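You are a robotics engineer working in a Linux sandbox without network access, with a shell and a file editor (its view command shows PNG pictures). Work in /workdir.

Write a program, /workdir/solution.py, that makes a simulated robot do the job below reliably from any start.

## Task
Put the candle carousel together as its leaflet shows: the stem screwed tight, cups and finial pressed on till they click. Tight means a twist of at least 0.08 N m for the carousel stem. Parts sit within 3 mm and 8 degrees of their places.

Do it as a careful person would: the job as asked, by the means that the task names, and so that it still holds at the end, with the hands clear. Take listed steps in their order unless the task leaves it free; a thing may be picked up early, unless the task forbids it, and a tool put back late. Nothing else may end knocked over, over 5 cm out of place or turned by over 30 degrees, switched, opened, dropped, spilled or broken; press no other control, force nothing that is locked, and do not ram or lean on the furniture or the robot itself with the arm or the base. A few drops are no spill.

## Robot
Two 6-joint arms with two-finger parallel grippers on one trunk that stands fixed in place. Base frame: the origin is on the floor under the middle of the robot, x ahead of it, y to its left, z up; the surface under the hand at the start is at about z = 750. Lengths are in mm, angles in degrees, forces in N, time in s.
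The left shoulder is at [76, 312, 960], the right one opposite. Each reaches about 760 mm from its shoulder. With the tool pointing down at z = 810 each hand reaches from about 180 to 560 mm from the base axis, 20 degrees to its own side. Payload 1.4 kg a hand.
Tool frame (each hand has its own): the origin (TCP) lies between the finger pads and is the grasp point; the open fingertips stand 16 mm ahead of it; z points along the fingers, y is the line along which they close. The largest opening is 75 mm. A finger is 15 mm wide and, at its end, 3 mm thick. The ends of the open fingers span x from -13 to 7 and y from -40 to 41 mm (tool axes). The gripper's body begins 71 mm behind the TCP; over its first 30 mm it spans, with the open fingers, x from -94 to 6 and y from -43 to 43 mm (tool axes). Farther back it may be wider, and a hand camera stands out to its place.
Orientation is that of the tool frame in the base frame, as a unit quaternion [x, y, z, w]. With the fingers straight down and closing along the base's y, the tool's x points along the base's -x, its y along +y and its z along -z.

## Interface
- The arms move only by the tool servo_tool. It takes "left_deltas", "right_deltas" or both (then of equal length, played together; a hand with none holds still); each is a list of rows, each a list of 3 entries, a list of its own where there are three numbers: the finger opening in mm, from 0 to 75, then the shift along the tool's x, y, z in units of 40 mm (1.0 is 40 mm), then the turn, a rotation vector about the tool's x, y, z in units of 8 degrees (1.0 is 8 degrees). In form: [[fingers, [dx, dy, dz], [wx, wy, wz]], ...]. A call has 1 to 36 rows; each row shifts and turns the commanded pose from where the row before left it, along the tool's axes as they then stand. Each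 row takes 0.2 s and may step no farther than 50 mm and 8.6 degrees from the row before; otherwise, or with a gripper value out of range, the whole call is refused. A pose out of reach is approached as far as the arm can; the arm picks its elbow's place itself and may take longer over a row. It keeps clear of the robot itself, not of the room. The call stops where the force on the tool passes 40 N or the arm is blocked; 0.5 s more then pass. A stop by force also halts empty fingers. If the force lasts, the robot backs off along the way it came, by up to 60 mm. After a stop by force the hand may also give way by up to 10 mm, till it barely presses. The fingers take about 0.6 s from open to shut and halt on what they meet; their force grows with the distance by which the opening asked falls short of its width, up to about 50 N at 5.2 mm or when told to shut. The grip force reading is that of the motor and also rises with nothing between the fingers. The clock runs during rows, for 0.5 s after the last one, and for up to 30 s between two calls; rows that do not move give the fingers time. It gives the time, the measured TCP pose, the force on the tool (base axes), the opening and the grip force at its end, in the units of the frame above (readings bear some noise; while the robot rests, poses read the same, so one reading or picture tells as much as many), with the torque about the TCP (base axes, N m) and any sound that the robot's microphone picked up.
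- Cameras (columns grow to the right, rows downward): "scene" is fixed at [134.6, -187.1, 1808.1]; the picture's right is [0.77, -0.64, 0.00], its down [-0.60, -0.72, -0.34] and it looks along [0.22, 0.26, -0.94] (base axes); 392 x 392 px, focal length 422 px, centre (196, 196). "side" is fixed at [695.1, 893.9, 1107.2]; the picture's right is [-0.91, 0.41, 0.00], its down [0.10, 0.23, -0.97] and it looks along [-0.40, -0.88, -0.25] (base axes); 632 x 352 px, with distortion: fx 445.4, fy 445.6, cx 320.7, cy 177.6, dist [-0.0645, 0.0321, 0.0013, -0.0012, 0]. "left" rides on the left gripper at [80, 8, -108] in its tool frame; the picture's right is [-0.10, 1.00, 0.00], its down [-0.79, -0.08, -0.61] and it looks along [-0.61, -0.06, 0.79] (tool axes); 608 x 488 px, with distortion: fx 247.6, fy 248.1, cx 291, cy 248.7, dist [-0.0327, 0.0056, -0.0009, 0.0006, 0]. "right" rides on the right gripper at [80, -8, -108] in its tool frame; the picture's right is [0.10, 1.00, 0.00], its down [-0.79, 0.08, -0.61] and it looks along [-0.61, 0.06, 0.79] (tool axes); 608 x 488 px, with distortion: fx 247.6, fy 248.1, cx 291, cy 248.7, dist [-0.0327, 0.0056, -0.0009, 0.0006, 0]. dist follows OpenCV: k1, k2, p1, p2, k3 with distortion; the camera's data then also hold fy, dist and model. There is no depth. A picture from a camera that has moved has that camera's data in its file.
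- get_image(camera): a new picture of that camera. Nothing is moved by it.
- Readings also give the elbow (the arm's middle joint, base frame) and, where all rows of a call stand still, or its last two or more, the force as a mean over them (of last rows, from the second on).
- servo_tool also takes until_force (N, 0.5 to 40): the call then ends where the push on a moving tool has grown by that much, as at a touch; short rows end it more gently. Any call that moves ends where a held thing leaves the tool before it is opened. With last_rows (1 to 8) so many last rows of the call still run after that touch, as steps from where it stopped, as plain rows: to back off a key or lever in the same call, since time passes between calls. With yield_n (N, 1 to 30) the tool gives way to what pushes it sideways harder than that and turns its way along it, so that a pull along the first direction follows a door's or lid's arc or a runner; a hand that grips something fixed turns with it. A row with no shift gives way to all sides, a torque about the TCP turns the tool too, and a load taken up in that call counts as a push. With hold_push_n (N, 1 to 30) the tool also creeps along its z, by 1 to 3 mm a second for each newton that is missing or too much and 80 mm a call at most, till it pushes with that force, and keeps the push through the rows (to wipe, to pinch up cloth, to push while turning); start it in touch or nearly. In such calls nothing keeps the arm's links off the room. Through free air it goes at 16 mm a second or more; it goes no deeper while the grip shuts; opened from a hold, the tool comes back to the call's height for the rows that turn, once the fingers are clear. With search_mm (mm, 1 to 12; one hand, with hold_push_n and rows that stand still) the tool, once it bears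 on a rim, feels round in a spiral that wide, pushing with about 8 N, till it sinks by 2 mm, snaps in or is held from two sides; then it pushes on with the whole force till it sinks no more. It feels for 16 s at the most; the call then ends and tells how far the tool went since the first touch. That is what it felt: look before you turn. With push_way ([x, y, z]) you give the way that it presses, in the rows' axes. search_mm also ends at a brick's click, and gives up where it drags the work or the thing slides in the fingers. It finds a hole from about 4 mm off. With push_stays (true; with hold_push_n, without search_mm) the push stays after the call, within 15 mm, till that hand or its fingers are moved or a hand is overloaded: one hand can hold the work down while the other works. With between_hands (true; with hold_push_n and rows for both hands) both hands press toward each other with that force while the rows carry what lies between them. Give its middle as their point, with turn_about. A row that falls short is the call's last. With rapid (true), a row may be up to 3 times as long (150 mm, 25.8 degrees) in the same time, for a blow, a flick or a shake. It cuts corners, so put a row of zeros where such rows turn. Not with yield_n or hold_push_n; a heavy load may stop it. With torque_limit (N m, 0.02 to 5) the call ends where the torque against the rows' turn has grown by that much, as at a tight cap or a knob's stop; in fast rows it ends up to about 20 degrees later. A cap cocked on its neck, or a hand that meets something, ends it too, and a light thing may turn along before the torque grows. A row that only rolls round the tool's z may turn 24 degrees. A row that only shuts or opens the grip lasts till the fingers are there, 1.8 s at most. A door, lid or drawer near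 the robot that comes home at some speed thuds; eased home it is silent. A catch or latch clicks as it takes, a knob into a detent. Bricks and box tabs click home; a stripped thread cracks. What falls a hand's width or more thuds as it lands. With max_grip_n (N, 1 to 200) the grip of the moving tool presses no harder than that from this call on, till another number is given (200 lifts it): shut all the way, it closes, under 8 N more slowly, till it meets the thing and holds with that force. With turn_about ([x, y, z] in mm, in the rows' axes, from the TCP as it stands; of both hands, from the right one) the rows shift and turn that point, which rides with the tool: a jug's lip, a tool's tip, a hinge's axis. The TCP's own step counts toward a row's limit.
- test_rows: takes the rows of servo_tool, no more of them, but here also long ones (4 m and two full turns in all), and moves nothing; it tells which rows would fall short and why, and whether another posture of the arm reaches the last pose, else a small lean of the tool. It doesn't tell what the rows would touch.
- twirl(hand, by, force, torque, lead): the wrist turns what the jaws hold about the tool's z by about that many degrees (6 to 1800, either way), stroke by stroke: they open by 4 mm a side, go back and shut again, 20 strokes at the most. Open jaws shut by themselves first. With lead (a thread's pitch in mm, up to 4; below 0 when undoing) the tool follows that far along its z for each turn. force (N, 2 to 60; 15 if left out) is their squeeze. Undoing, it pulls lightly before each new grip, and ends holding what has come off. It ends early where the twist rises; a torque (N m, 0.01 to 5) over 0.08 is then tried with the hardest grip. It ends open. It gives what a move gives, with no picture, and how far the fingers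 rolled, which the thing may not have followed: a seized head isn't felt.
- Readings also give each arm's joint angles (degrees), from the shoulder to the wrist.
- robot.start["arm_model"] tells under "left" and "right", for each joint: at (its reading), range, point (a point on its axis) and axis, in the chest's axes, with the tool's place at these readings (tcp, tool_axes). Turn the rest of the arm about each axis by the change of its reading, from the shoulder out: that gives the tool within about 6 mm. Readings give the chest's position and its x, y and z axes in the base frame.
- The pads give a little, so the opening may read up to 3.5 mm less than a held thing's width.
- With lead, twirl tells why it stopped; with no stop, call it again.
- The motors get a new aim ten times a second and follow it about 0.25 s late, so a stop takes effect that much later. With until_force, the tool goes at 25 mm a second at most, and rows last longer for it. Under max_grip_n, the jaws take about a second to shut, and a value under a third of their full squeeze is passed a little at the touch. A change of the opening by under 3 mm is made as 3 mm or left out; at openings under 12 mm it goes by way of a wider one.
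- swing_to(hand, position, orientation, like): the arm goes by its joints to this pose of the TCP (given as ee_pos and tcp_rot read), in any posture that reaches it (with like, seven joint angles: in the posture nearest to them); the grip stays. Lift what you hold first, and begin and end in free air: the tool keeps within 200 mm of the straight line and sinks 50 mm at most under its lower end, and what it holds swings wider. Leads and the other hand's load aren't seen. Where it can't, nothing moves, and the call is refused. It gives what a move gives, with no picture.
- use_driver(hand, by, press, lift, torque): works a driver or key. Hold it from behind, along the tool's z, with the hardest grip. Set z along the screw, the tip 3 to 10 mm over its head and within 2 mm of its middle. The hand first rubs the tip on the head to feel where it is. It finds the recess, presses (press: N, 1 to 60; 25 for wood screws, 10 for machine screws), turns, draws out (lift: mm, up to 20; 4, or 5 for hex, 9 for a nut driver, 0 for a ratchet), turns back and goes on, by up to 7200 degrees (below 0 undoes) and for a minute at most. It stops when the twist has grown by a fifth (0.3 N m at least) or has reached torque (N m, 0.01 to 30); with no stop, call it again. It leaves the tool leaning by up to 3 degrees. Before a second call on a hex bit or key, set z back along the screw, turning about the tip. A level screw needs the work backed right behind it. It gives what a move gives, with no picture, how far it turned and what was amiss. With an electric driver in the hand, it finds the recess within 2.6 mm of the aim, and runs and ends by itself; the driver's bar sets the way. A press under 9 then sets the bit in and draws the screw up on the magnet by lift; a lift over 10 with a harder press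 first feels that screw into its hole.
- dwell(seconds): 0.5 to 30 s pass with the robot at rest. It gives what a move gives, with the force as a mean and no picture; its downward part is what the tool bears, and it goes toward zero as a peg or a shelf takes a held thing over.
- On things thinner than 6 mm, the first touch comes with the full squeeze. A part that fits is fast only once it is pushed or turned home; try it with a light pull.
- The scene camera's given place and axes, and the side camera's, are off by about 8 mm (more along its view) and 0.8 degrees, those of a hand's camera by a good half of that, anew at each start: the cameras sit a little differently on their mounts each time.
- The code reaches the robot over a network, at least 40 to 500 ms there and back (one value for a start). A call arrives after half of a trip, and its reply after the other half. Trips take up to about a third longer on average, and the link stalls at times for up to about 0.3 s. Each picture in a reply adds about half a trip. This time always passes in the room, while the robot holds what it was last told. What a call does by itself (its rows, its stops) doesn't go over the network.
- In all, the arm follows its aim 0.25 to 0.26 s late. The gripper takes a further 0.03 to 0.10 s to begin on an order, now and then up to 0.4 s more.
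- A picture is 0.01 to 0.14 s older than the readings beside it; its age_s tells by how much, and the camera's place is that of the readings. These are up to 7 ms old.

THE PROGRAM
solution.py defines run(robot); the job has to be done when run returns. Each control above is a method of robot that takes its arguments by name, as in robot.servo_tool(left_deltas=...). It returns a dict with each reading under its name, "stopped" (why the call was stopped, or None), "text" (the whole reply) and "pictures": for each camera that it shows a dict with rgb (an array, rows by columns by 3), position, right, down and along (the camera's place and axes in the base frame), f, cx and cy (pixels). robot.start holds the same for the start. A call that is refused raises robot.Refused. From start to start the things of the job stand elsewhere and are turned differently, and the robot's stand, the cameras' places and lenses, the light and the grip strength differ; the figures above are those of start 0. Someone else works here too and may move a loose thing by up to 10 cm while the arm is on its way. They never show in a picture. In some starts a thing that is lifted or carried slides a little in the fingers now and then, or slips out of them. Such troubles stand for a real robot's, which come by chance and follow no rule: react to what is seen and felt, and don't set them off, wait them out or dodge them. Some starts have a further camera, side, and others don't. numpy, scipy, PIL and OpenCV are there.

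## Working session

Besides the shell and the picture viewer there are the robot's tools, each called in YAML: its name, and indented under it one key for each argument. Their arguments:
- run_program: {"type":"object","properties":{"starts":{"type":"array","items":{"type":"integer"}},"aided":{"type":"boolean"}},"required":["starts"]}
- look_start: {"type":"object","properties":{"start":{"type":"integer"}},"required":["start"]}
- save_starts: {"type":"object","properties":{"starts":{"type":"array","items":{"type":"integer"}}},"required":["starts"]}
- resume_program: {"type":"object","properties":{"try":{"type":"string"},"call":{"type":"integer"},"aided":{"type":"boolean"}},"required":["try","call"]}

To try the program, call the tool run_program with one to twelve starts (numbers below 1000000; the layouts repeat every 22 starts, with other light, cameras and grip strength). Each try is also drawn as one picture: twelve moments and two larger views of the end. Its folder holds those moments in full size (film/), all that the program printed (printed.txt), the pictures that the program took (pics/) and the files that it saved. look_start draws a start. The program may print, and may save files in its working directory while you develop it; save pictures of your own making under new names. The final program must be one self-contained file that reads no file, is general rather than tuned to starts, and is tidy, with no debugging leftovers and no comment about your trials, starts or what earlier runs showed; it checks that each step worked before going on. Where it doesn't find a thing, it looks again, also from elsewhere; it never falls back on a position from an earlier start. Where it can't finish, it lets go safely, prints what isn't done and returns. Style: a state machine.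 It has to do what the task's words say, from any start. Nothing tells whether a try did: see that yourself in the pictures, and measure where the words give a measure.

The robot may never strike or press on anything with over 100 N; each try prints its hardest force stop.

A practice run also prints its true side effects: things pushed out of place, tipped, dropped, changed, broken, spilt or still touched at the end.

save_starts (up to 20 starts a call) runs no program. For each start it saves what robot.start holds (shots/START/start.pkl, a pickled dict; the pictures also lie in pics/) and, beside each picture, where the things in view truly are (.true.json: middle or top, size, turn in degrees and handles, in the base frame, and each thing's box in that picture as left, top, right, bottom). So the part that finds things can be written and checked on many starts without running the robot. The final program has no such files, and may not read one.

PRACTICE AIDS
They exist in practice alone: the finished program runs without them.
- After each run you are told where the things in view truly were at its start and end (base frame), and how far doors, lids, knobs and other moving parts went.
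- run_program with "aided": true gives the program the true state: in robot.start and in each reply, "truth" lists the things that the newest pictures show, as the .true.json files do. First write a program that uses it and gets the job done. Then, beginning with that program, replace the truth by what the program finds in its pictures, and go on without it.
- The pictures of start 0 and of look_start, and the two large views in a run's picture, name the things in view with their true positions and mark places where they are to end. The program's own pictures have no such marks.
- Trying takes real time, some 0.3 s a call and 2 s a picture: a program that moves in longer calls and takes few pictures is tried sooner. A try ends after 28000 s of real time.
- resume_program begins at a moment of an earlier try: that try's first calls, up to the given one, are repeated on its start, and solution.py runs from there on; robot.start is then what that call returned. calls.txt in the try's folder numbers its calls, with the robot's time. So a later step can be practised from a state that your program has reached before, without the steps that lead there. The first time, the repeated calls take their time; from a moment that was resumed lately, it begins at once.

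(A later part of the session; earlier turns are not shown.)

```bash
cd /workdir; cat src/a_geom.py src/b_shapes.py
```

```text
"""Puts the candle carousel together as its leaflet shows.

Lengths are in mm, angles in degrees, poses are 4 x 4 matrices in the base frame.
"""
import collections
import contextlib
import functools
import heapq
import itertools

import cv2
import numpy as np
from scipy.spatial import ConvexHull
from scipy.spatial.distance import cdist
from scipy.spatial.transform import Rotation

# ---------------------------------------------------------------- geometry

X, Y, Z = np.eye(3)
ORIGIN = np.zeros(3)


def unit(v):
    v = np.asarray(v, float)
    return v / np.maximum(np.linalg.norm(v, axis=-1, keepdims=True), 1e-12)


def length(v):
    return float(np.linalg.norm(v))


def turn(rotvec):
    return cv2.Rodrigues(np.radians(np.asarray(rotvec, float)))[0]


def rotvec(matrix):
    return Rotation.from_matrix(matrix).as_rotvec(degrees=True)


def pose(position=(0, 0, 0), axes=None):
    out = np.eye(4)
    out[:3, 3] = position
    if axes is not None:
        out[:3, :3] = axes
    return out


def inverse(a):
    return pose(-a[:3, :3].T @ a[:3, 3], a[:3, :3].T)


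def apply(a, points):
    return np.asarray(points, float) @ a[:3, :3].T + a[:3, 3]


def shifted(a, by):
    return pose(a[:3, 3] + by, a[:3, :3])


def nudged(a, twist):
    """The pose shifted by twist[:3] and turned about its own origin by twist[3:]."""
    return pose(a[:3, 3] + twist[:3], turn(twist[3:]) @ a[:3, :3])


def twist_between(a, b):
    return np.r_[b[:3, 3] - a[:3, 3], rotvec(b[:3, :3] @ a[:3, :3].T)]


def angle_between(a, b):
    return float(np.degrees(np.arccos(np.clip(unit(a) @ unit(b), -1, 1))))


def swing(a, b):
    """The least rotation that takes direction a to direction b."""
    normal = np.cross(a, b)
    if length(normal) < 1e-9:
        normal = np.cross(a, X if abs(unit(a)[0]) < 0.9 else Y)
    return turn(unit(normal) * angle_between(a, b))


def heading(degrees):
    return turn(Z * degrees) @ X


def bearing(v):
    return float(np.degrees(np.arctan2(v[1], v[0])))


def box(xs, ys, zs):
    return np.array(list(itertools.product(xs, ys, zs)), float)


def ring(centre, radius, heights=(0,)):
    return np.array([centre + radius * heading(a) + h * Z for a in range(0, 360, 45) for h in heights])


def tool_axes(yaw, tilt):
    """Fingers down, camera behind them as seen along yaw, fingertips leaning forward by tilt."""
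    return turn(Z * yaw) @ turn(-Y * tilt) @ np.diag([-1.0, 1.0, -1.0])


# ---------------------------------------------------------------- the kit

class Shape:
    """A turned part: (radius, height) corners from the foot up, about its own z."""

    def __init__(self, name, colour, corners):
        self.name, self.colour = name, colour
        corners = np.array(corners, float)
        self.profile = np.vstack([[0, corners[0, 1]], corners, [0, corners[-1, 1]]])
        self.radius, self.height = self.profile.max(axis=0)
        self.size = np.linalg.norm(self.profile, axis=1).max()
        step = np.diff(self.profile, axis=0)
        self.normals = unit(np.c_[step[:, 1], -step[:, 0]])
        rising = step[:, 1] > 1e-6
        self.low, self.high = self.profile[:-1][rising], self.profile[1:][rising]

    def points(self):
        """Points spread over the surface."""
        rings = np.vstack([np.linspace(p, q, int(length(q - p) / 6) + 2)[1:]
                           for p, q in zip(self.profile[:-1], self.profile[1:])])
        return np.array([r * heading(a) + h * Z for r, h in rings
                         for a in np.linspace(0, 360, int(r * 1.1) + 3, endpoint=False)])

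    def depth(self, eye, rays):
        """How far each ray from eye (own frame) goes till it meets the part; inf if it misses."""
        rise = np.where(np.abs(rays[:, 2:]) < 1e-9, 1e-9, rays[:, 2:])
        ends = (self.low[:, 1] - eye[2]) / rise, (self.high[:, 1] - eye[2]) / rise
        near, far = np.maximum(np.minimum(*ends), 0), np.maximum(*ends)
        slope = (self.high[:, 0] - self.low[:, 0]) / (self.high[:, 1] - self.low[:, 1])
        r0, r1 = self.low[:, 0] + slope * (eye[2] - self.low[:, 1]), slope * rise
        a = (rays[:, :2] ** 2).sum(axis=1, keepdims=True) - r1 ** 2
        b = rays[:, :2] @ eye[:2, None] - r0 * r1
        c = eye[:2] @ eye[:2] - r0 ** 2
        root = b * b - a * c
        entry = (-b - np.sqrt(np.maximum(root, 0))) / np.where(np.abs(a) < 1e-9, 1e-9, a)
        out = np.where((root > 0) & (entry > near) & (entry < far), entry, np.inf)
        return np.where((a * near * near + 2 * b * near + c < 0) & (far > near), near, out).min(axis=1)

    def outline(self, eye, spacing):
        """Points of the silhouette as seen from eye (own frame), and their outward normals."""
        away = max(length(eye[:2]), 1e-6)
        limbs, points, normals = [], [], []
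        for p, q, n in zip(self.profile[:-1], self.profile[1:], self.normals):
            side = n[0] * p[0] - n[1] * (eye[2] - p[1])
            cosine = side / (n[0] * away) if n[0] > 1e-6 else np.sign(side)
            limbs.append(np.arccos(np.clip(cosine, -1, 1)))
            count = int(length(q - p) / spacing + 0.5)
            if abs(cosine) < 1 and count:
                along = p + (q - p) * (np.arange(count)[:, None] + 0.5) / count
                points.append(np.c_[along, np.full(count, limbs[-1])])
                normals.append(np.tile(n, (count, 1)))
        for i, p in enumerate(self.profile[1:-1]):
            first, last = sorted(limbs[i:i + 2])
            count = int((last - first) * p[0] / spacing + 0.5)
            n, m = self.normals[i:i + 2]
            if count and n[0] * m[1] - n[1] * m[0] > 0:
                angles = first + (last - first) * (np.arange(count) + 0.5) / count
                points.append(np.c_[np.tile(p, (count, 1)), angles])
                across = unit(np.c_[np.full(count, p[1] - eye[2]), away * np.cos(angles) - p[0]])
                normals.append(across * np.sign(across @ (n + m))[:, None])
        if not points:
            return np.zeros((0, 3)), np.zeros((0, 3))
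        points, normals = np.vstack(points), np.vstack(normals)
        angles = np.arctan2(eye[1], eye[0]) + np.r_[points[:, 2], -points[:, 2]]
        radial = np.c_[np.cos(angles), np.sin(angles)]
        points, normals = (np.c_[radial * v[:, :1], v[:, 1]]
                           for v in (np.tile(points, (2, 1)), np.tile(normals, (2, 1))))
        free = np.isinf(self.depth(eye, unit(points + 0.7 * normals - eye)))
        return points[free], normals[free]


class Blades:
    """The vane wheel's eight flat blades; corners are (radius, half width) along one of them."""

    colour = 'brass'

    def __init__(self, corners, height, pitch):
        self.half = np.array(corners, float)
        self.radius = self.size = self.half[:, 0].max()
        self.frames = [pose(Z * height, turn(Z * 45 * i) @ turn(X * pitch)) for i in range(8)]
        self.rim = np.vstack([self.half * [1, -1], self.half[-2::-1]]) @ np.eye(2, 3)
        edge = np.vstack([np.linspace(p, q, int(length(q - p) / 7) + 2) for p, q in zip(self.rim[:-1], self.rim[1:])])
        self.points = np.vstack([apply(frame, edge) for frame in self.frames])

    def depth(self, eye, rays):
        nearest = np.full(len(rays), np.inf)
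        for frame in self.frames:
            start, way = apply(inverse(frame), eye), rays @ frame[:3, :3]
            t = -start[2] / np.where(np.abs(way[:, 2]) < 1e-9, 1e-9, way[:, 2])
            x, y = (start[:2] + t[:, None] * way[:, :2]).T
            hit = (t > 0) & (np.abs(y) < np.interp(x, *self.half.T, left=0, right=0))
            nearest = np.where(hit, np.minimum(nearest, t), nearest)
        return nearest

    def outline(self, eye, spacing):
        points, normals = [], []
        facing = lambda frame: abs(unit(eye - apply(frame, 30 * X)) @ frame[:3, 2])
        for frame in [frame for frame in self.frames if facing(frame) > 0.2] or self.frames:
            rim = apply(frame, self.rim)
            for p, q in zip(rim[:-1], rim[1:]):
                count = int(length(q - p) / spacing / 1.5) + 1
                points.append(p + (q - p) * (np.arange(count)[:, None] + 0.5) / count)
                normals.append(unit(np.cross(q - p, eye - points[-1])) * np.sign((eye - p) @ frame[:3, 2]))
        points, normals = np.vstack(points), np.vstack(normals)
        free = np.isinf(self.depth(eye, unit(points + 0.7 * normals - eye)))
        return points[free], normals[free]


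class Bore:
    """The dark mouth of a hole in the top of a part."""

    colour, points = 'bore', np.zeros((0, 3))

    def __init__(self, radius, height):
        self.radius, self.height, self.size = radius, height, 0

    def depth(self, eye, rays):
        return np.full(len(rays), np.inf)

    def outline(self, eye, spacing):
        count = int(6 * self.radius / spacing) * int(angle_between(eye - self.height * Z, Z) < 68)
        radial = np.array([heading(360 * i / count) for i in range(count)]).reshape(-1, 3)
        points = radial * self.radius + self.height * Z
        return points, unit(np.cross(np.cross(Z, radial), eye - points))


class Block:
    """A box whose own origin is the middle of its top."""

    def __init__(self, half, height, colour='wood'):
        self.low, self.high, self.colour = -np.r_[half, height], np.r_[half, 0], colour
        self.radius = self.size = length(self.low)

    def distance(self, points):
        return (np.maximum(self.low - points, points - self.high) - [2, 2, 0]).max(axis=-1)

    def depth(self, eye, rays):
        rays = np.where(np.abs(rays) < 1e-9, 1e-9, rays)
        ends = (self.low - eye) / rays, (self.high - eye) / rays
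        near, far = np.minimum(*ends).max(axis=1), np.maximum(*ends).min(axis=1)
        return np.where((near < far) & (far > 0), near + 3, np.inf)

    def outline(self, eye, spacing):
        points, normals = [], []
        for p, q in itertools.permutations(box(*zip(self.low, self.high)), 2):
            if np.count_nonzero(q - p) == 1:
                points.append(np.linspace(p, q, int(length(q - p) / spacing / 2) + 3)[1:-1])
                normals.append(unit(np.cross(q - p, eye - points[-1])))
        points, normals = np.vstack(points), np.vstack(normals)
        free = np.isinf(self.depth(eye, unit(points + 0.7 * normals - eye)))
        return points[free], normals[free]


TABLE_Z, BOARD_Z, PLINTH_Z = 750.0, 766.0, 770.0
PLINTH = Shape('plinth', 'walnut', [(92, -20), (92, -3), (89, 0)])
SCREW = Shape('screw', 'pin', [(3.05, 0), (3.05, 8.9), (2.45, 9.5)])
STUD = Shape('stud', 'pin', [(2.9, 0), (2.9, 5.7), (2.3, 6.3)])
DOWEL = Shape('dowel', 'pin', [(2.85, 0), (2.85, 12), (2.25, 12.6)])
STEM = Shape('stem', 'brass', [(10.9, 0), (10.9, 12), (3.9, 20), (3.9, 96), (11.6, 96), (11.6, 111)])
NEEDLE = Shape('needle', 'steel', [(2, 111), (2, 140), (1, 141)])
CUP = Shape('cup', 'brass', [(9.5, 0), (9.5, 10), (16, 11), (16, 12), (10, 12), (10, 28)])
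SOCKET = Bore(6.7, 28)
TREE = Shape('tree', 'green', [(12.8, 0), (12.8, 24), (8.8, 32.5), (10.7, 32.5), (5.5, 44), (7.7, 44), (0.3, 58)])
CANDLE = Shape('candle', 'red', [(6.3, 0), (6.3, 57.3), (1.7, 64)])
WHEEL = Shape('vane wheel', 'brass', [(7.9, 0), (7.9, 20)])
BLADES = Blades([(7.9, 2.3), (49.9, 11), (53.9, 0)], 5, 20.7)
FINIAL = Shape('finial', 'red', [(7.8, 0), (7.8, 15.3), (0.9, 30)])
BOARDS = ('candle board', 'trimmings board')
BOARD = Block((75, 110), BOARD_Z - TABLE_Z)
RACK, RACK_PLACE = Block((60, 40), 18), pose([0, 55, 18])
SHEET_FOOT = Block((20, 210), 20)
SHEET, SHEET_PLACE = Block((150, 250), 60), pose(axes=turn(-Y * 62)) @ pose(150 * X)
STUD_PLACES = [68 * heading(a) for a in (45, 135, 225, 315)]
DOWEL_PLACES = [70 * Y, -70 * Y]


# ---------------------------------------------------------------- the hand

class Fingers:
    """The two fingers' outline as the hand's camera sees it, in the tool frame."""

    colour, radius = 'dark', 10
    EDGE = np.array([(6.3, 19.2, -42), (6.5, 13.2, -28), (6.5, 7.4, -14.5), (6.3, 2.8, 13), (4.9, 2, 15.7),
                     (4.5, 0.4, 15), (-5.3, 0.3, 14.2), (-12, 0.1, 6.4), (-34, 1, -21), (-48.5, 2.2, -35.5)])

    def __init__(self, width):
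        self.edges = [(self.EDGE + Y * width / 2) * [1, side, 1] for side in (1, -1)]

    def outline(self, eye, spacing):
        points, normals = [], []
        for side, edge in zip((1, -1), self.edges):
            for p, q in zip(edge[:-1], edge[1:]):
                count = max(int(length(q - p) / spacing), 2)
                points.append(p + (q - p) * (np.arange(count)[:, None] + 0.5) / count)
                normals.append(side * unit(np.cross(q - p, eye - points[-1])))
        return np.vstack(points), np.vstack(normals)


class Hand:
    """The gripper at one opening as convex pieces in the tool frame, with the part that it carries."""

    FINGER = [[(6.4, 16, 0, 2.5), (-6, 15, 0, 2.5), (-12, 6.5, 0, 4), (6.5, -15, 0, 7.5), (-29, -15, 0.5, 7.5)],
              [(6.5, -15, 0, 7.5), (-29, -15, 0.5, 7.5), (6.5, -56, 0, 26), (-56, -43, 2, 21), (-70, -56, 3, 26)]]

    def __init__(self, side, width, load=None):
        self.side, self.width = side, width
        pieces = [np.array([(x, sign * (width / 2 + y), z) for x, z, *ys in piece for y in ys])
                  for piece in self.FINGER for sign in (1, -1)]
        half, offset = max(45, width / 2 + 26), 8 if side == 'left' else -8
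        pieces += [box((-96, 8), (-half, half), (-54, -101)), box((-78, -11), (-33, 33), (-101, -200)),
                   apply(pose([80, offset, -108], turn(-Y * 38)), box((-14, 14), (-17, 17), (-26, 2))),
                   box((-15, 85), (-16, 16), (-114, -144))]
        self.faces, points = [], [] if load is None else [load]
        for corners in pieces:
            hull = ConvexHull(corners)
            self.faces.append(np.unique(hull.equations.round(3), axis=0))
            for p, q in {tuple(sorted(pair)) for face in hull.simplices for pair in itertools.combinations(face, 2)}:
                points.append(np.linspace(corners[p], corners[q], int(length(corners[q] - corners[p]) / 12) + 2))
        self.points = np.unique(np.vstack(points).round(1), axis=0)
        if load is not None:
            ways = unit(np.delete(box((-1, 0, 1), (-1, 0, 1), (-1, 0, 1)), 13, axis=0))
            self.faces.append(np.c_[ways, -(load @ ways.T).max(axis=0)])
        self.planes = np.vstack(self.faces)
        self.firsts = np.cumsum([0] + [len(faces) for faces in self.faces[:-1]])

    def distance(self, points):
        """At least so far each point is from the hand; below zero inside it."""
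        return np.maximum.reduceat(self.planes[:, :3] @ points.T + self.planes[:, 3:], self.firsts).min(axis=0)

    def hides(self, eye, points, margin):
        """Which points the gripper hides from eye."""
        hidden = np.zeros(len(points), bool)
        for f in self.faces[:8]:
            gap, rate = f[:, :3] @ eye + f[:, 3] - margin, (points - eye) @ f[:, :3].T
            if gap.max() > 20:
                t = -gap / np.where(np.abs(rate) < 1e-9, 1e-9, rate)
                hidden |= np.where(rate < 0, t, 0).max(axis=1) < np.where(rate >= 0, t, 1).min(axis=1).clip(max=1)
        return hidden


@functools.lru_cache(maxsize=None)
def hand_at(side, width):
    return Hand(side, width)
```

```bash
cd /workdir; cat src/c_vision.py; cat sm.sh dr.sh fl.sh cl.py snap.py ed.py
```

```text
# ---------------------------------------------------------------- seeing

def ramp(value, low, high):
    return np.clip((value - low) / (high - low), 0, 1)


def sample(image, uv):
    uv = uv.astype(np.float32).reshape(len(uv), -1, 2)
    return cv2.remap(image, uv, None, cv2.INTER_LINEAR, borderMode=cv2.BORDER_REPLICATE)


class Sight:
    """What a camera at some pose has in its picture; hands are (Hand, tool pose) pairs, its own first."""

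    def __init__(self, picture, camera, hands=()):
        self.picture, self.camera = picture, camera
        self.hands = [(hand, inverse(tool) @ camera) for hand, tool in hands]
        self.focal = np.array([picture['f'], picture.get('fy', picture['f'])])
        self.centre = np.array([picture['cx'], picture['cy']])
        self.lens = np.array(picture.get('dist', np.zeros(5)), float)
        self.size = np.array(picture['rgb'].shape[1::-1])

    @property
    def tool(self):
        return self.camera @ inverse(self.hands[0][1])

    def project(self, points):
        local = apply(inverse(self.camera), np.atleast_2d(points))
        x, y = np.clip(local[:, :2] / np.maximum(local[:, 2:], 1.0), -2.5, 2.5).T
        k1, k2, p1, p2, k3 = self.lens
        r2 = x * x + y * y
        scale = 1 + r2 * (k1 + r2 * (k2 + r2 * k3))
        bent = np.c_[x * scale + 2 * p1 * x * y + p2 * (r2 + 2 * x * x),
                     y * scale + p1 * (r2 + 2 * y * y) + 2 * p2 * x * y]
        return bent * self.focal + self.centre

    def rays(self, uv):
        bent = (np.atleast_2d(uv) - self.centre) / self.focal
        flat = cv2.undistortPoints(bent.reshape(-1, 1, 2), np.eye(3), self.lens).reshape(-1, 2)
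        return unit(np.c_[flat, np.ones(len(flat))]) @ self.camera[:3, :3].T

    def on_level(self, uv, z):
        rays, eye = self.rays(uv), self.camera[:3, 3]
        return eye + rays * ((z - eye[2]) / np.minimum(rays[:, 2:], -1e-3))

    def shows(self, points, margin=1.0):
        """Which points are in the picture and not behind a hand."""
        uv = self.project(points)
        shown = ((uv > 4) & (uv < self.size - 5)).all(axis=1)
        for hand, mount in self.hands:
            shown &= ~hand.hides(mount[:3, 3], apply(mount @ inverse(self.camera), points), margin)
        return shown

    def reaches(self, points, shapes):
        """Which points none of the shapes hides."""
        eye, free = self.camera[:3, 3], np.ones(len(points), bool)
        rays, ranges = unit(points - eye), np.linalg.norm(points - eye, axis=1)
        for shape, at in shapes:
            near = (rays @ (at[:3, 3] - eye)) ** 2 > length(at[:3, 3] - eye) ** 2 - shape.size ** 2
            if near.any():
                free[near] &= shape.depth(apply(inverse(at), eye), rays[near] @ at[:3, :3]) > ranges[near] - 3
        return free


class View(Sight):
    """One picture, and how much each of its pixels looks like each material."""

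    def __init__(self, picture, camera, hands=()):
        super().__init__(picture, camera, hands)
        self.rgb = cv2.GaussianBlur(picture['rgb'].astype(np.float32), (0, 0), 0.6)
        log = np.log(self.rgb + 10)
        self.redness = log[..., 0] - log[..., 1]
        self.yellowness = log[..., 1] - log[..., 2] - 0.85 * self.redness
        self.maps = {}

    def material(self, colour):
        if colour not in self.maps:
            self.maps[colour] = self.classify(colour).astype(np.float32)
        return self.maps[colour]

    def classify(self, colour):
        if colour == 'red':
            return ramp(-self.yellowness, 0.05, 0.45)
        if colour == 'green':
            return ramp(-self.redness, -0.1, 0.2)
        if colour == 'dark':
            return -np.log(self.rgb[..., 0] + 10) - self.redness
        if colour == 'bore':
            return -0.7 * np.log(self.rgb[..., 1] + 10)
        if colour == 'shine':
            return ramp(self.rgb[..., 1], 170, 235)
        if colour == 'wood':
            return ramp(self.yellowness, 0.05, 0.16)
        if colour == 'paper':
            return ramp(-self.redness, -0.22, -0.08) * ramp(self.rgb[..., 1], 50, 90)
        warm = ramp(self.redness, -0.1, 0.02)
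        if colour == 'brass':
            return ramp(self.yellowness, 0.2, 0.6) * warm
        levels = np.clip(self.yellowness * 200 + 100, 0, 255).astype(np.uint8)
        around = (cv2.medianBlur(levels, 41) - 100.0) / 200
        return ramp(self.yellowness - around, 0.0, 0.22) * warm

    def edges(self, uv, across, colour, reach):
        """For each outline point, how far outward the part's edge lies and how clear it is."""
        steps = np.arange(-reach - 2.5, reach + 2.6, 0.5)
        line = uv[:, None] + steps[None, :, None] * across[:, None]
        rgb = sample(self.rgb, line)
        own = sample(self.material(colour), line)
        window = lambda v, k: v[:, 5 + k:len(steps) - 5 + k]
        inner = lambda v: (window(v, -2) + window(v, -3) + window(v, -4)) / 3
        outer = lambda v: (window(v, 2) + window(v, 3) + window(v, 4)) / 3
        slopes = [np.linalg.norm(window(rgb, k + 1) - window(rgb, k - 1), axis=2) for k in (-1, 0, 1)]
        fall = np.full_like(slopes[1], 0.25) if colour == 'steel' else inner(own) - outer(own)
        if colour in ('brass', 'pin'):
            shine = sample(self.material('shine'), line)
            fall += 0.6 * np.maximum(inner(shine) - outer(shine), 0) * (1 - outer(own))
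        if colour in ('red', 'green', 'brass'):
            fall += 0.4 * ramp(outer(rgb[..., 1]) - inner(rgb[..., 1]), 60, 140) * ramp(inner(rgb[..., 1]), 90, 50)
        clear = np.clip(fall, 0, 0.6) / 0.6 * ramp(slopes[1], 3, 20)
        clear *= (slopes[1] >= slopes[0]) & (slopes[1] > slopes[2])
        offsets = steps[5:-5]
        best = np.arange(len(uv)), np.argmax(clear * np.exp(-(offsets / reach) ** 2), axis=1)
        before, peak, after = (s[best] for s in slopes)
        fine = 0.25 * (after - before) / np.maximum(2 * peak - before - after, 1e-6)
        return offsets[best[1]] + np.clip(fine, -0.25, 0.25), clear[best]

    def outline(self, shape, at, others=()):
        """The shape's outline points that nothing hides: place, normal, pixel, pixel normal, scale."""
        eye = self.camera[:3, 3]
        own_eye = apply(inverse(at), eye)
        spacing = length(own_eye) / self.focal[0] * np.clip(shape.radius / 4, 1.2, 2.5)
        points, normals = shape.outline(own_eye, spacing)
        if not len(points):
            return None
        points, normals = apply(at, points), normals @ at[:3, :3].T
        uv = self.project(points)
        keep = self.shows(points)
        for other, other_at in others:
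            if keep.any() and other_at is not at:
                back = inverse(other_at)
                rays = unit(points + 0.7 * normals - eye) @ back[:3, :3].T
                ahead = np.inf if other.colour == shape.colour else np.linalg.norm(points - eye, axis=1) - 1.5
                keep &= other.depth(apply(back, eye), rays) >= ahead
        points, normals, uv = points[keep], normals[keep], uv[keep]
        if not len(uv):
            return None
        tangent = unit(self.project(points + 0.1 * unit(np.cross(normals, points - eye))) - uv)
        across = np.c_[tangent[:, 1], -tangent[:, 0]]
        scale = ((self.project(points + 0.1 * normals) - uv) * across).sum(axis=1) / 0.1
        return points, normals, uv, across * np.sign(scale)[:, None], np.abs(scale)


def outlines(views, members, at, others):
    """What each view shows of the outline of each member of a group of shapes at some pose."""
    placed = [(shape, at @ local) for shape, local in members]
    for view, (index, (shape, shape_at)) in itertools.product(views, enumerate(placed)):
        found = view.outline(shape, shape_at, placed + list(others))
        if found is not None:
            yield view, index, shape.colour, found


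def match_colour(views, members, at, others, spreads):
    """The score and the shift, within three spreads, that has most of each material just inside its outline."""
    counts = np.clip(np.linalg.norm(spreads, axis=0) * 1.5, 0, 14).astype(int)
    steps = box(*(np.arange(-n, n + 1) * 3 / max(n, 1) for n in counts))
    steps = steps[np.linalg.norm(steps, axis=1) < 3.1]
    shifts, scores, total = steps @ spreads.T, np.zeros(len(steps)), 20
    for view, _, colour, (points, _, uv, across, _) in outlines(views, members, at, others):
        if colour != 'steel':
            moved = uv + np.tensordot(shifts, np.stack([view.project(points + axis) - uv for axis in (X, Y, Z)]), 1)
            scores += (sample(view.material(colour), moved - 1.7 * across)
                       - sample(view.material(colour), moved + 1.7 * across)).sum(axis=1)
            total += len(uv)
    best = np.argmax(scores / total - 0.008 * (steps ** 2).sum(axis=1))
    return scores[best] / total, shifts[best]


class Fit:
    """The pose of a rigid group of shapes that best matches their outlines in some views.

    spread is how far the start pose may be off: three shifts and three turns along `axes`.
    """

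    def __init__(self, views, members, start, spread, axes=None, others=(), reaches=(6, 4, 3, 2, 1.5), search=True):
        axes, spread = np.eye(3) if axes is None else axes, np.asarray(spread, float)
        frame = np.kron(np.eye(2), axes)
        prior = frame @ np.diag(spread ** -2) @ frame.T
        self.pose = shifted(start, match_colour(views, members, start, others, axes * spread[:3])[1]) if search else start
        for reach in reaches:
            rows, offsets, clear = self.measure(views, members, others, reach)
            drift, step = twist_between(start, self.pose), np.zeros(6)
            for _ in range(4):
                weights = clear / (1 + ((offsets - rows @ step) / (0.3 * reach)) ** 2) / (0.5 * reach) ** 2
                self.seen = rows.T @ (rows * weights[:, None])
                step = np.linalg.solve(self.seen + prior, rows.T @ (weights * offsets) - prior @ drift)
            self.pose = nudged(self.pose, step)
        self.hits = (clear > 0.25) & (np.abs(offsets - rows @ step) < 1.0)
        self.match = float(self.hits.mean()) if len(clear) else 0.0
        self.colour = match_colour(views, members, self.pose, others, np.zeros((3, 3)))[0]
        self.merit = (self.match + self.colour) / 2

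    def measure(self, views, members, others, reach):
        rows, offsets, clear, owners = [np.zeros((0, 6))], [[]], [[]], []
        for view, index, colour, (points, normals, uv, across, scale) in outlines(views, members, self.pose, others):
            arm = np.radians(np.cross(points - self.pose[:3, 3], normals))
            rows.append(np.c_[normals, arm] * scale[:, None])
            offset, clearness = view.edges(uv, across, colour, reach)
            offsets.append(offset)
            clear.append(clearness)
            owners += [index] * len(uv)
        self.owner = np.array(owners, int)
        return np.vstack(rows), np.concatenate(offsets), np.concatenate(clear)


BARE_PLINTH = ([(SCREW, pose())] + [(STUD, pose(p)) for p in STUD_PLACES]
               + [(DOWEL, pose(p)) for p in DOWEL_PLACES])


def find_plinth(view):
    """The bare plinth, known by the pattern of its seven pins, or None."""
    blobs = cv2.GaussianBlur(view.material('pin'), (0, 0), 1.5) - cv2.GaussianBlur(view.material('pin'), (0, 0), 5)
    v, u = np.nonzero((blobs >= cv2.dilate(blobs, np.ones((9, 9)))) & (blobs > 0.1))
    if len(u) < 6:
        return None
    spots, eye = view.on_level(np.c_[u, v].astype(float), PLINTH_Z + 4), view.camera[:3, 3]
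    spots = spots[view.shows(spots) & (np.linalg.norm(spots, axis=1) < 1150)]
    pins, guesses = np.array([local[:2, 3] for _, local in BARE_PLINTH]), []
    for middle in spots:
        around = (spots - middle)[:, :2]
        ranges = np.linalg.norm(around, axis=1)
        for pair in itertools.permutations(around[(ranges > 48) & (ranges < 92)], 2):
            warp = np.transpose(pair) @ np.linalg.inv(pins[1:3].T)
            likeness = warp[:, 0] + [warp[1, 1], -warp[0, 1]]
            if length(warp[:, 0] - likeness / 2) < 0.15:
                score = np.exp(-(cdist(pins @ warp.T, around).min(axis=1) / 7) ** 2).sum()
                at = pose(eye + (middle - eye) * 2 / length(likeness) - 4 * Z, turn(Z * bearing(likeness)))
                guesses += [(score - 0.2 * max((ranges < 75).sum() - 7, 0), at)] * int(score > 4.3)
    fits = [Fit([view], BARE_PLINTH, at, [15, 15, 15, 4, 4, 4], reaches=(6, 4, 3, 2, 2), search=False)
            for _, at in sorted(guesses, key=lambda guess: -guess[0])[:3]]
    best = max(fits, key=lambda fit: fit.hits.sum(), default=None)
    return best if best and best.match > 0.45 and len(set(best.owner[best.hits])) >= 6 else None
for d in runs/$1_*; do echo "== $d $(tail -1 $d/out.txt)"; grep -n '^[a-z_]*: \|^Not\|Traceback\|Error' $d/out.txt | cut -c1-140; grep ' choose [a-z]' $d/out.txt | awk '{printf "%s:%s ",$1,$3}'; echo; done
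for d in runs/$1_*; do echo "== $d $(tail -1 $d/out.txt)"; sed -n '/surveyed/,$p' $d/out.txt | grep '^[a-z_]*: \|^Not\|Traceback\|Error\|DROP\| found \| choose [a-z]\|> \(catch\|reconsider\|relocate\|survey\|give_up\)' | grep -v 'test drop' | sed 's/  */ /g' | cut -c1-100; done
grep -v ' > \(sight\|grasp\|carry\|watch\|release\|sink\|inspect\|choose\|press\|lay\)' runs/$1/out.txt | grep -v '  sight\| anchor\|trim\|survey [lr]\| turned ' | sed 's/ P \[.*//; s/ own \[[^]]*\]//; s/  */ /g' | cut -c1-130
import pickle,sys,glob
C=pickle.load(open(glob.glob('runs/'+sys.argv[1]+'*')[0]+'/calls.pkl','rb'))[1]; a,b=int(sys.argv[2]),int(sys.argv[3])
for n,name,kw,r in C:
    if a<=n<=b:
        h=[k[:-7] for k in kw if k.endswith('_deltas')]; h=h[0] if h else kw.get('hand') or kw.get('camera')
        if name=='get_image': print(n,'image',h); continue
        print(n,h[0],len(kw.get(h+'_deltas',[])),r['t'],r[h+'_ee_pos'],'w',r[h+'_width'],r[h+'_gripper_force'],r[h+'_wrist_force'],r.get('heard') or '',r['stopped'] or '')
from lg import *
import core
exec(open('aid.py').read().split('def experiment')[0].replace('def note','def _note').replace('def mark','def _mark'))
core.note=lambda *a,**k:None; core.desc=desc; core.mark=lambda *a:None
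def job(run,n,state=None):
    L=Log(run); e=[e for e in L.snaps if e.get('n')==n and state in (None,e['state'])][0]
    class R: pass
    return revive(e['job'],R),L
def sub(p,a,b):
    p='src/'+p+'.py' if '.' not in p else p
    s=open(p).read(); assert a in s,(p,a); open(p,'w').write(s.replace(a,b))
def between(p,a,b,new):
    p='src/'+p+'.py' if '.' not in p else p
    s=open(p).read(); i=s.index(a); j=s.index(b,i+1) if b else len(s); open(p,'w').write(s[:i]+new+s[j:])
```

```bash
cd /workdir; sh fl.sh 035_start61 | sed -n '1,400p' | awk 'NR>20' | head -230
```

```text
72 DROP stem [ 481. -376. 795.] 3.6 
carry: test drop
72 > recover cpu 73
74 > catch cpu 73
90 laid 0 [ 3.6 5.7 14. 0.9 -2. 79.7] 
93 choose stem [322. 62. 853.] 0 r c5 l-39 a2 59/40>55/40 seat 5 
95 target stem 0.55 [-0.8 -0.4 -0.3 0.4 0. -0. ] T [321, 58, 820] -9 0
97 above 0.72 [ 1.7 -0.1 1.7 0.1 0.7 -0. ] T [321, 58, 820] -9 0
101 grip 1.2 22.9 51.8 
aim: the plinth is not where it was
108 > relocate cpu 76
110 > recover cpu 77
118 hover m [0.84 0.79 0.64] miss [ 4.54 2.8 24.16] lean [-1.64 0.13] T [481, -67, 865] -4 1
124 landed m [0.92 0.77 0.67] miss [0.52 0.02 3.26] lean [ 0.13 -0.71] T [478, -68, 845] -4 0
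354 tight m [0.93 0.68 0.67] miss [ 0.25 0.08 -0.78] lean [0.22 0.11] T [473, -67, 841] -11 0
357 choose cup [561. 113. 780.] 0 l c21 l-29 a7 -20/30>-41/29 seat 21 
360 target cup 0.86 [-7.3 -4.5 -0.1 0.1 0.1 -0. ] T [557, 110, 780] 90 0
362 above 0.86 [-1.6 1.5 -0. 0.2 0.1 -0. ] T [557, 110, 780] 90 0
373 grip 1.0 16.8 51.6 
377 DROP cup [546. 54. 795.] 0.0 
carry: test drop
377 > recover cpu 93
381 > search cpu 94
386 found cup 0.77 [544. 53. 765.] 0 
386 choose cup [487. 171. 780.] 0 l c21 l-29 a7 0/29>-41/29 seat 21 
388 target cup 0.82 [-0. 0.9 0.4 0.1 -0. 0. ] T [491, 172, 780] 77 0
390 above 0.53 [-1. 0.6 0.2 0.1 0.1 0. ] T [491, 172, 780] 77 0
394 grip 0.6 17.4 52.1 
399 hover m [0.8 0.74 0.62] miss [ 3.08 -5.74 27.75] lean [-1.74 1.42] T [525, -26, 812] 35 3
407 landed m [0.75 0.75 0.58] miss [-0.29 0.2 0.83] lean [-0.35 -0.3 ] T [522, -20, 785] 35 0
408 press 13 [ 0.16 -0.13 1.5 ] None None 
409 press 17 [ 0.35 -0.6 0.42] None snap 
412 choose cup [544. 53. 765.] 0 r c26 l-29 a7 30/30>38/30 seat 26 
416 target cup 0.61 [ 1.3 0.4 -1.6 0. -0. -0. ] T [547, 53, 764] 84 0
419 above 0.44 [-1.3 5. 0.3 -0.1 0. 0. ] T [547, 53, 764] 84 0
426 grip 0.6 17.6 51.6 
427 DROP plinth shifted 
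aim: the plinth is not where it was
431 > relocate cpu 110
433 > recover cpu 115
441 hover m [0.71 0.67 0.54] miss [ 6.37 -5.08 21.82] lean [-7.83 -5.9 ] T [524, -123, 806] 103 7
444 hover m [0.69 0.65 0.54] miss [ 1.14 2.13 17.04] lean [-1.19 -0.38] T [521, -113, 800] 103 1
459 landed m [0.67 0.68 0.55] miss [1.56 1.58 6.75] lean [0.01 0.69] T [521, -114, 791] 103 2
463 hover m [0.69 0.68 0.54] miss [ 1.67 1.16 18.99] lean [-0.93 0.16] T [522, -114, 802] 103 2
469 landed m [0.7 0.68 0.52] miss [-0.36 -0.3 1.71] lean [0.81 1.31] T [520, -116, 786] 103 3
470 press 13 [ 0.38 -0.02 1.7 ] None None 
471 press 17 [ 0.18 -0.09 0.51] None snap 
474 choose cup [552. 179. 780.] 0 l c15 l0 a7 0/0>0/0 seat 15 
478 target cup 0.87 [-1.5 1.1 -0.1 0.1 0. 0. ] T [556, 180, 780] 136 0
480 above 0.84 [-0.1 -0.6 -0.7 0. 0. 0. ] T [556, 180, 780] 136 0
489 grip 0.8 16.8 52.0 
493 DROP cup [535. 92. 863.] 0.0 
carry: test drop
493 > recover cpu 123
498 > search cpu 123
510 found cup 0.47 [560. 10. 765.] 118 
510 choose cup [410. 156. 764.] 110 l c8 l80 a10 0/30>90/20 [320. 48. 758.] 61 
513 target cup 0.71 [ 1.2 -0.7 1.3 0. 0.1 -0.1] T [416, 155, 764] -155 112
515 above 0.46 [-2.4 0.7 -0.1 0. -1.7 1.5] T [416, 155, 764] -155 112
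520 grip 0.6 31.3 12.8 
527 laid 0.52 [-0.1 0.4 0.7 -0.1 0.1 0. ] 
530 choose cup [320. 60. 765.] 59 l c16 l9 a7 -90/49>-111/10 seat 16 
533 target cup 0.7 [-1.2 1.5 0.6 1.5 -0. 6.6] T [324, 63, 765] -120 56
535 above 0.43 [ 0.8 1. -0.9 1.4 0.2 0.9] T [324, 63, 765] -120 56
539 grip 0.7 16.8 52.1 
544 hover m [0.88 0.65 0.42] miss [ 4.45 -9.45 30.98] lean [ 8.27 24.57] T [433, -20, 810] 46 3
550 hover m [0.89 0.74 0.63] miss [11.5 0.89 23.81] lean [-20.7 -14. ] T [432, -21, 806] 14 26
556 hover m [0.82 0.63 0.42] miss [ 4.7 -6.86 20.76] lean [ 7.75 22.21] T [433, -19, 801] 46 2
562 hover m [0.92 0.76 0.61] miss [ 8.74 -1.63 24.24] lean [-20.52 -13.39] T [429, -23, 807] 14 25
568 hover m [0.84 0.66 0.41] miss [ 5.2 -7.04 23.81] lean [ 7.55 22.49] T [434, -19, 804] 46 2
574 hover m [0.9 0.76 0.65] miss [ 8.18 -1.99 22.8 ] lean [-19.92 -12.85] T [429, -23, 805] 14 24
580 hover m [0.86 0.66 0.43] miss [ 4.55 -7.89 24.67] lean [ 7.52 22.61] T [433, -20, 805] 46 3
587 hover m [0.9 0.76 0.62] miss [ 7.94 -1.19 21.78] lean [-19.22 -12.4 ] T [429, -22, 804] 14 24
593 hover m [0.84 0.64 0.4 ] miss [ 3. -9.13 24.29] lean [ 8.48 25.1 ] T [432, -20, 804] 46 2
599 hover m [0.91 0.74 0.63] miss [10.17 -0.01 21.18] lean [-22.23 -15.15] T [431, -22, 803] 13 28
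605 hover m [0.84 0.7 0.41] miss [ 2.37 -8.31 22.35] lean [ 6.95 21.71] T [431, -20, 803] 46 3
611 hover m [0.92 0.75 0.66] miss [10.68 0.19 21.94] lean [-18.97 -12.54] T [432, -21, 804] 14 24
617 hover m [0.87 0.73 0.43] miss [ 3.98 -9.39 25.51] lean [ 7.84 24.76] T [433, -21, 806] 46 3
623 hover m [0.89 0.76 0.61] miss [10. 0.4 21.4] lean [-21.46 -14.33] T [431, -21, 804] 13 27
631 hover m [0.85 0.68 0.39] miss [ 1.56 -8.7 23.06] lean [ 8.4 24.57] T [430, -20, 803] 46 2
637 hover m [0.91 0.73 0.6 ] miss [11.83 -0.43 22.33] lean [-22. -14.55] T [433, -22, 805] 13 27
643 hover m [0.84 0.72 0.4 ] miss [ 3.74 -8.73 25.52] lean [ 8.25 24.94] T [433, -20, 805] 45 3
649 hover m [0.89 0.76 0.63] miss [10.74 -0.34 21.77] lean [-21.95 -14.67] T [431, -22, 804] 14 27
655 hover m [0.86 0.71 0.39] miss [ 4.48 -8.53 26.25] lean [ 7.36 24.18] T [433, -20, 806] 46 3
661 hover m [0.93 0.73 0.6 ] miss [11.6 1.16 21.07] lean [-23.63 -10.81] T [432, -20, 804] 4 27
667 hover m [0.84 0.66 0.42] miss [ 3.86 -9.89 24.94] lean [ 6.45 22.09] T [432, -22, 805] 45 3
674 hover m [0.88 0.73 0.64] miss [10.08 0.09 21.48] lean [-19.28 -12.83] T [431, -21, 804] 14 24
680 hover m [0.86 0.67 0.39] miss [ 2.48 -8.28 24.6 ] lean [ 7.06 22. ] T [431, -20, 805] 46 3
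686 hover m [0.9 0.74 0.64] miss [10.26 -0.41 20.78] lean [-18.73 -12.53] T [431, -22, 803] 14 23
692 hover m [0.87 0.7 0.41] miss [ 2.6 -8.3 26.08] lean [ 6.8 21.8] T [431, -20, 807] 46 3
698 hover m [0.92 0.73 0.66] miss [10.07 -0.38 20.44] lean [-18.88 -12.45] T [431, -22, 803] 14 24
704 hover m [0.85 0.67 0.4 ] miss [ 1.46 -8.34 24.98] lean [ 6.99 21.65] T [430, -20, 805] 45 3
710 hover m [0.93 0.75 0.63] miss [10.65 0.33 20.53] lean [-21.77 -9.63] T [431, -20, 803] 4 24
717 hover m [0.87 0.7 0.41] miss [ 2.91 -9.97 25.83] lean [ 8.04 24.04] T [432, -21, 806] 45 3
723 hover m [0.9 0.72 0.61] miss [11.39 -0.51 20.44] lean [-23.4 -10.28] T [432, -21, 803] 3 27
729 hover m [0.85 0.72 0.42] miss [ 5.3 -10.75 26.32] lean [ 7.4 24.19] T [434, -22, 806] 45 4
735 hover m [0.93 0.75 0.59] miss [ 9.7 0.8 19.92] lean [-23.06 -10.54] T [430, -20, 802] 3 26
741 hover m [0.83 0.68 0.41] miss [ 4.28 -10.39 24.96] lean [ 7.38 23.95] T [433, -22, 805] 45 3
747 hover m [0.94 0.74 0.6 ] miss [ 9.93 0.49 20.09] lean [-23.03 -10.69] T [430, -20, 803] 3 27
753 hover m [0.86 0.73 0.39] miss [ 4.25 -10.22 25.98] lean [ 7.5 24.18] T [433, -22, 806] 45 3
761 hover m [0.94 0.77 0.57] miss [ 9.57 0.69 21.88] lean [-23.46 -10.91] T [430, -20, 804] 3 27
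767 hover m [0.87 0.68 0.41] miss [ 2.98 -8.9 26.81] lean [10.1 20.38] T [432, -22, 807] 35 3
773 hover m [0.95 0.74 0.63] miss [ 7.75 -0.59 20.37] lean [-20.83 -9.58] T [429, -21, 803] 3 24
779 hover m [0.83 0.71 0.41] miss [ 1.99 -7.07 22.8 ] lean [10.11 19.32] T [432, -20, 803] 36 3
785 hover m [0.9 0.74 0.65] miss [ 9.01 -0.78 20.45] lean [-18.34 -12.29] T [430, -22, 803] 13 23
791 hover m [0.84 0.71 0.39] miss [ 2.09 -7.38 25.71] lean [ 7.07 21.57] T [431, -19, 806] 45 3
797 hover m [0.92 0.74 0.63] miss [12.06 -1.48 20.77] lean [-21.15 -9.01] T [433, -22, 804] 3 24
804 hover m [0.84 0.7 0.39] miss [ 0.33 -9.04 24.49] lean [ 6.83 21.13] T [429, -21, 805] 45 3
810 hover m [0.93 0.74 0.65] miss [12.58 -0.94 20.57] lean [-19.08 -12.39] T [434, -22, 803] 14 24
816 hover m [0.82 0.71 0.41] miss [ 3.32 -9.48 25.93] lean [ 6.87 21.77] T [432, -21, 806] 45 3
822 hover m [0.91 0.74 0.59] miss [11.23 -1.05 20.55] lean [-21.58 -9.39] T [432, -22, 803] 4 24
828 hover m [0.83 0.72 0.4 ] miss [ 2.26 -8.91 25.38] lean [ 6.95 21.85] T [431, -21, 805] 45 3
834 hover m [0.91 0.76 0.65] miss [11.56 -0.68 19.27] lean [-21.29 -9.24] T [432, -21, 802] 3 24
840 hover m [0.83 0.71 0.38] miss [ 1.19 -9.17 24.53] lean [ 6.91 21.59] T [430, -21, 805] 45 3
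847 hover m [0.89 0.73 0.65] miss [ 9.72 -0.45 20.15] lean [-18.36 -12.2 ] T [431, -22, 803] 13 23
853 hover m [0.86 0.7 0.38] miss [ 1.86 -8.09 24.71] lean [ 8.56 24.65] T [431, -19, 805] 45 3
859 hover m [0.92 0.73 0.58] miss [12.33 -1.49 21.47] lean [-24.63 -10.95] T [432, -22, 804] 2 28
865 hover m [0.85 0.71 0.38] miss [ 2.92 -9.37 25.16] lean [ 8.4 25.42] T [432, -20, 805] 45 3
871 hover m [0.91 0.73 0.59] miss [11.59 0.8 20.9 ] lean [-24.55 -11.13] T [432, -20, 803] 2 28
877 hover m [0.85 0.67 0.39] miss [ 2.78 -9.41 25.11] lean [ 6.72 21.54] T [431, -21, 805] 45 3
883 hover m [0.95 0.74 0.6 ] miss [ 9.57 -0.76 20.67] lean [-21.08 -9.38] T [431, -21, 803] 3 24
891 hover m [0.84 0.67 0.38] miss [ 2.46 -10.51 26.18] lean [ 8.4 25.17] T [432, -22, 806] 45 3
897 hover m [0.93 0.76 0.58] miss [10.88 0.8 20.08] lean [-24.25 -10.94] T [431, -20, 802] 2 28
903 hover m [0.84 0.73 0.29] miss [ 3.02 -1.44 19.02] lean [-1.74 1.38] T [430, -20, 803] 45 3
914 landed m [0.81 0.65 0.25] miss [ 0.05 -0.5 6.54] lean [-0.51 1.46] T [427, -19, 791] 45 1
917 landed m [0.83 0.65 0.26] miss [-0.14 -0.63 6.53] lean [-0.22 2.09] T [427, -19, 791] 45 1
921 hover m [0.84 0.69 0.29] miss [-0.05 -0.3 20.04] lean [-0.87 1.46] T [427, -19, 804] 45 2
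929 landed m [0.8 0.67 0.27] miss [0.82 0.25 6.78] lean [-0.75 1.32] T [428, -18, 791] 45 1
932 landed m [0.82 0.66 0.27] miss [0.56 0.35 6.47] lean [-0.32 1.84] T [428, -18, 791] 45 1
936 hover m [0.84 0.67 0.3 ] miss [ 0.49 0.51 16.84] lean [0.18 2.5 ] T [428, -18, 801] 45 1
943 landed m [0.83 0.69 0.31] miss [-1.92 1.1 0.51] lean [1. 1.98] T [426, -17, 785] 45 0
944 press 13 [-1.78 0.93 0.53] None None 
945 press 17 [-1.66 0.61 -0.38] None snap 
948 choose cup [560. 10. 765.] 118 l c18 l-109 a10 -57/19>-90/50 [320. -48. 758.] 70 
954 target cup 0.42 [-5.6 2.8 -1.5 2.7 -2.1 -0.4] T [560, 9, 764] 132 114
956 above 0.7 [ 1.6 -0.3 -1.1 2.5 -1.9 -0.6] T [560, 9, 764] 132 114
964 grip 1.4 30.9 11.2 
971 laid 0.31 [ 1. -2. 0.3 -0.4 -17.4 10.1] 
974 choose cup [321. -62. 765.] 59 r c16 l9 a7 90/49>109/10 seat 16 
978 target cup 0.63 [ 2.4 -0.5 0.4 1.6 0. 4.4] T [324, -65, 765] 27 59
981 above 0.65 [ 1.7 0.3 4.1 -0.3 -0. -3.4] T [324, -65, 765] 27 59
986 grip 1.7 18.1 52.1 
992 hover m [0.86 0.63 0.5 ] miss [ 8.14 -2.23 16.68] lean [-0.71 -0.92] T [431, -116, 801] -118 1
999 landed m [0.86 0.64 0.58] miss [-0.08 -0.62 1.17] lean [ 2.14 -1.35] T [424, -114, 785] -118 2
1000 press 13 [ 0.28 -0.49 -0.07] None snap 
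1003 choose tree [ 479. -326. 792.] 0 r c11 l-29 a10 10/30>0/29 seat 11 
1007 target tree 0.72 [-2.2 4.1 -0.5 -0. -0. 0. ] T [477, -325, 795] -90 0
1009 above 0.68 [-0.5 -2. 0.7 -0.1 -0.1 0. ] T [477, -325, 795] -90 0
1015 grip 1.6 24.8 30.6 
1019 DROP tree [ 501. -326. 875.] 14.1 
carry: test drop
1019 > recover cpu 622
1023 > search cpu 622
1027 found finial 0.66 [ 638. -341. 758.] 90 
1031 found tree 0.84 [ 281. -341. 764.] 90 
1031 choose tree [ 571. -367. 791.] 0 r c11 l-29 a10 10/30>0/29 seat 11 
1033 target tree 0.66 [-2.2 -0.2 0.9 -0. 0. -0. ] T [568, -370, 795] -60 0
1035 above 0.67 [-1.5 1.9 -0.5 -0.2 -0. -0. ] T [568, -370, 795] -60 0
1041 grip 1.8 24.8 31.1 
1047 hover m [0.69 0.53 0.54] miss [-4.17 6.82 25.09] lean [-2.2 -0.35] T [469, 9, 824] -60 1
1050 hover m [0.73 0.61 0.59] miss [ 5.06 -3. 23.54] lean [-1.42 -0.33] T [479, 0, 823] -61 1
1064 landed m [0.61 0.56 0.54] miss [-0.45 0.02 5.96] lean [ 0.86 -1.1 ] T [474, 2, 805] -61 2
1068 sunk m [0.61 0.64 0.48] miss [-0.31 0.15 -0.48] lean [-0.19 0.11] T [474, 3, 799] -60 0
1073 check tree 0.73 144 [-0.1 0. -0.3 0. -0.2 -0. ] T [474, 3, 799] -60 0
1073 > search cpu 641
1073 choose tree [ 281. -341. 764.] 90 r c10 l100 a10 -163/10>134/9 [338. -78. 763.] 51 
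1076 target tree 0.82 [-1. 1.9 -2.2 0.2 -0.8 0.6] T [278, -340, 763] 105 90
1078 above 0.89 [ 1.9 1.9 -0.1 -0.3 0.8 -0.3] T [278, -340, 763] 105 90
1085 grip 0.7 24.6 30.7 
1093 laid 0.72 [ 0.6 2. 1.2 0.4 -0.1 -0. ] 
1096 choose tree [321. -58. 763.] 90 r c13 l-59 a10 -45/30>49/59 seat 13 
1099 target tree 0.85 [-0.9 4.1 3. 0.4 0.4 -0.3] T [320, -59, 763] 44 90
1101 above 0.82 [-1.8 0.3 0.7 0.1 0.1 -0.1] T [320, -59, 763] 44 90
1108 grip 1.7 25.0 30.6 
1114 hover m [0.62 0.78 0.48] miss [ 5.65 4.2 28.14] lean [-0.91 -0.47] T [476, -133, 827] 41 2
1125 landed m [0.66 0.75 0.42] miss [-0.7 -1.05 6.59] lean [1.63 1.6 ] T [471, -137, 806] 40 1
1129 sunk m [0.51 0.75 0.48] miss [ 0.86 -0.79 0.1 ] lean [-0.48 -0.21] T [471, -137, 799] 40 1
1134 check tree 0.69 180 [ 0.3 -0.1 0. -0.6 -0.5 -0. ] T [471, -137, 799] 40 0
1134 > search cpu 670
1134 choose candle [561. 281. 799.] 0 l c6 l-59 a2 -20/60>-50/59 seat 6 
1139 target candle 0.72 [-4.7 -3.2 -0.8 0. -0. 0. ] T [562, 275, 798] 90 0
1141 above 0.82 [-3.2 1.5 -1.4 0.2 -0.1 0. ] T [562, 275, 798] 90 0
1145 grip 1.3 11.5 19.5 
1149 DROP candle [584. 229. 879.] 0.0 
carry: test drop
1149 > recover cpu 679
1153 > search cpu 679
1158 found candle 0.48 [582. 229. 757.] 90 
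1158 choose candle [471. 232. 798.] 0 l c6 l-59 a2 0/60>-50/59 seat 6 
1160 target candle 0.79 [-3.4 -5.2 0.3 -0.1 -0.2 -0. ] T [472, 225, 798] 90 0
1162 above 0.77 [-3.3 -0.6 1. 0.3 -0.1 -0. ] T [472, 225, 798] 90 0
1173 grip 3.4 12.2 14.9 
1178 hover m [0.66 0.79 0.65] miss [ 2.27 -1.88 34.75] lean [-1.77 -0.06] T [522, -23, 849] 49 2
1185 landed m [0.55 0.73 0.68] miss [0.3 1.46 4.26] lean [-2.27 -0.32] T [520, -19, 818] 51 4
1189 sunk m [0.55 0.76 0.61] miss [1.3 0.96 1.46] lean [-0.69 0.62] T [522, -20, 815] 51 2
1194 check candle 0.78 172 [ 0.5 -0. 0.1 0.3 -0.1 0. ] T [522, -21, 815] 51 0
1194 > search cpu 694
1194 choose candle [467. 276. 797.] 0 r c9 l-59 a10 50/60>49/59 seat 9 
1198 target candle 0.79 [-2.4 1.9 4. 0.2 0.3 0. ] T [472, 275, 798] 90 0
1200 above 0.79 [-5.2 5.9 0.9 0.1 0.3 0. ] T [472, 275, 798] 90 0
1206 grip 1.4 12.0 17.9 
1211 hover m [0.71 0.72 0.75] miss [ 5.12 -1.28 31.1 ] lean [-1.74 0.33] T [523, -118, 845] 79 2
1221 landed m [0.63 0.7 0.78] miss [-0.39 -0.39 9.69] lean [0.28 0.02] T [519, -116, 823] 80 1
1225 sunk m [0.63 0.71 0.71] miss [ 0.92 -0.04 1.04] lean [-0.16 0.05] T [520, -116, 815] 80 0
1230 check candle 0.85 164 [0.3 0.2 0.6 0.3 0.2 0. ] T [520, -116, 815] 80 0
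1230 > search cpu 705
1230 choose candle [561. 231. 798.] 0 l c6 l-59 a2 0/60>-40/59 seat 6 
1234 target candle 0.74 [-7.7 -3.6 -0.2 -0. -0. 0. ] T [561, 225, 798] 90 0
1236 above 0.68 [ 0.5 2.1 1.2 0.6 -0.1 -0. ] T [561, 225, 798] 90 0
1241 grip 1.7 11.8 20.6 
1245 DROP candle [558. 230. 821.] 3.4 
carry: test drop
1245 > recover cpu 711
1249 > search cpu 711
1253 found candle 0.89 [527. 227. 791.] 89 
1253 choose candle [527. 227. 791.] 89 l c31 l59 a13 1/28>29/59 seat 31 
1255 target candle 0.89 [-0.2 0.7 0.3 -0. 0.6 -0.6] T [533, 224, 790] 91 90
1257 above 0.83 [-0.7 -0.1 -1.3 0. -0.2 0.6] T [533, 224, 790] 91 90
1262 grip 1.2 11.5 20.2 
1269 hover m [0.84 0.76 0.76] miss [-1.05 -1.48 28.73] lean [0.47 1.41] T [424, -18, 843] -49 2
1279 landed m [0.78 0.75 0.71] miss [-0.29 -0.75 9.74] lean [0.42 1.91] T [425, -17, 823] -49 1
1283 sunk m [0.82 0.76 0.68] miss [-0.16 -0.44 0.91] lean [-0.35 0.69] T [425, -18, 815] -49 1
1288 check candle 0.87 136 [-0.3 0.5 0.4 0.3 0.4 -0. ] T [425, -18, 815] -49 0
1288 > search cpu 722
1288 > reconsider cpu 725
1288 > search cpu 725
1293 found candle 0.73 [584. 197. 769.] 74 
1293 choose candle [584. 197. 769.] 74 l c16 l-70 a13 4/10>-40/69 seat 16 
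1295 target candle 0.64 [-1.5 0.6 1.5 -0. 0. 2.4] T [587, 184, 772] -13 90
1298 above 0.83 [-5.6 -1.3 -1.9 1.9 -0.6 4.7] T [587, 184, 772] -13 90
```

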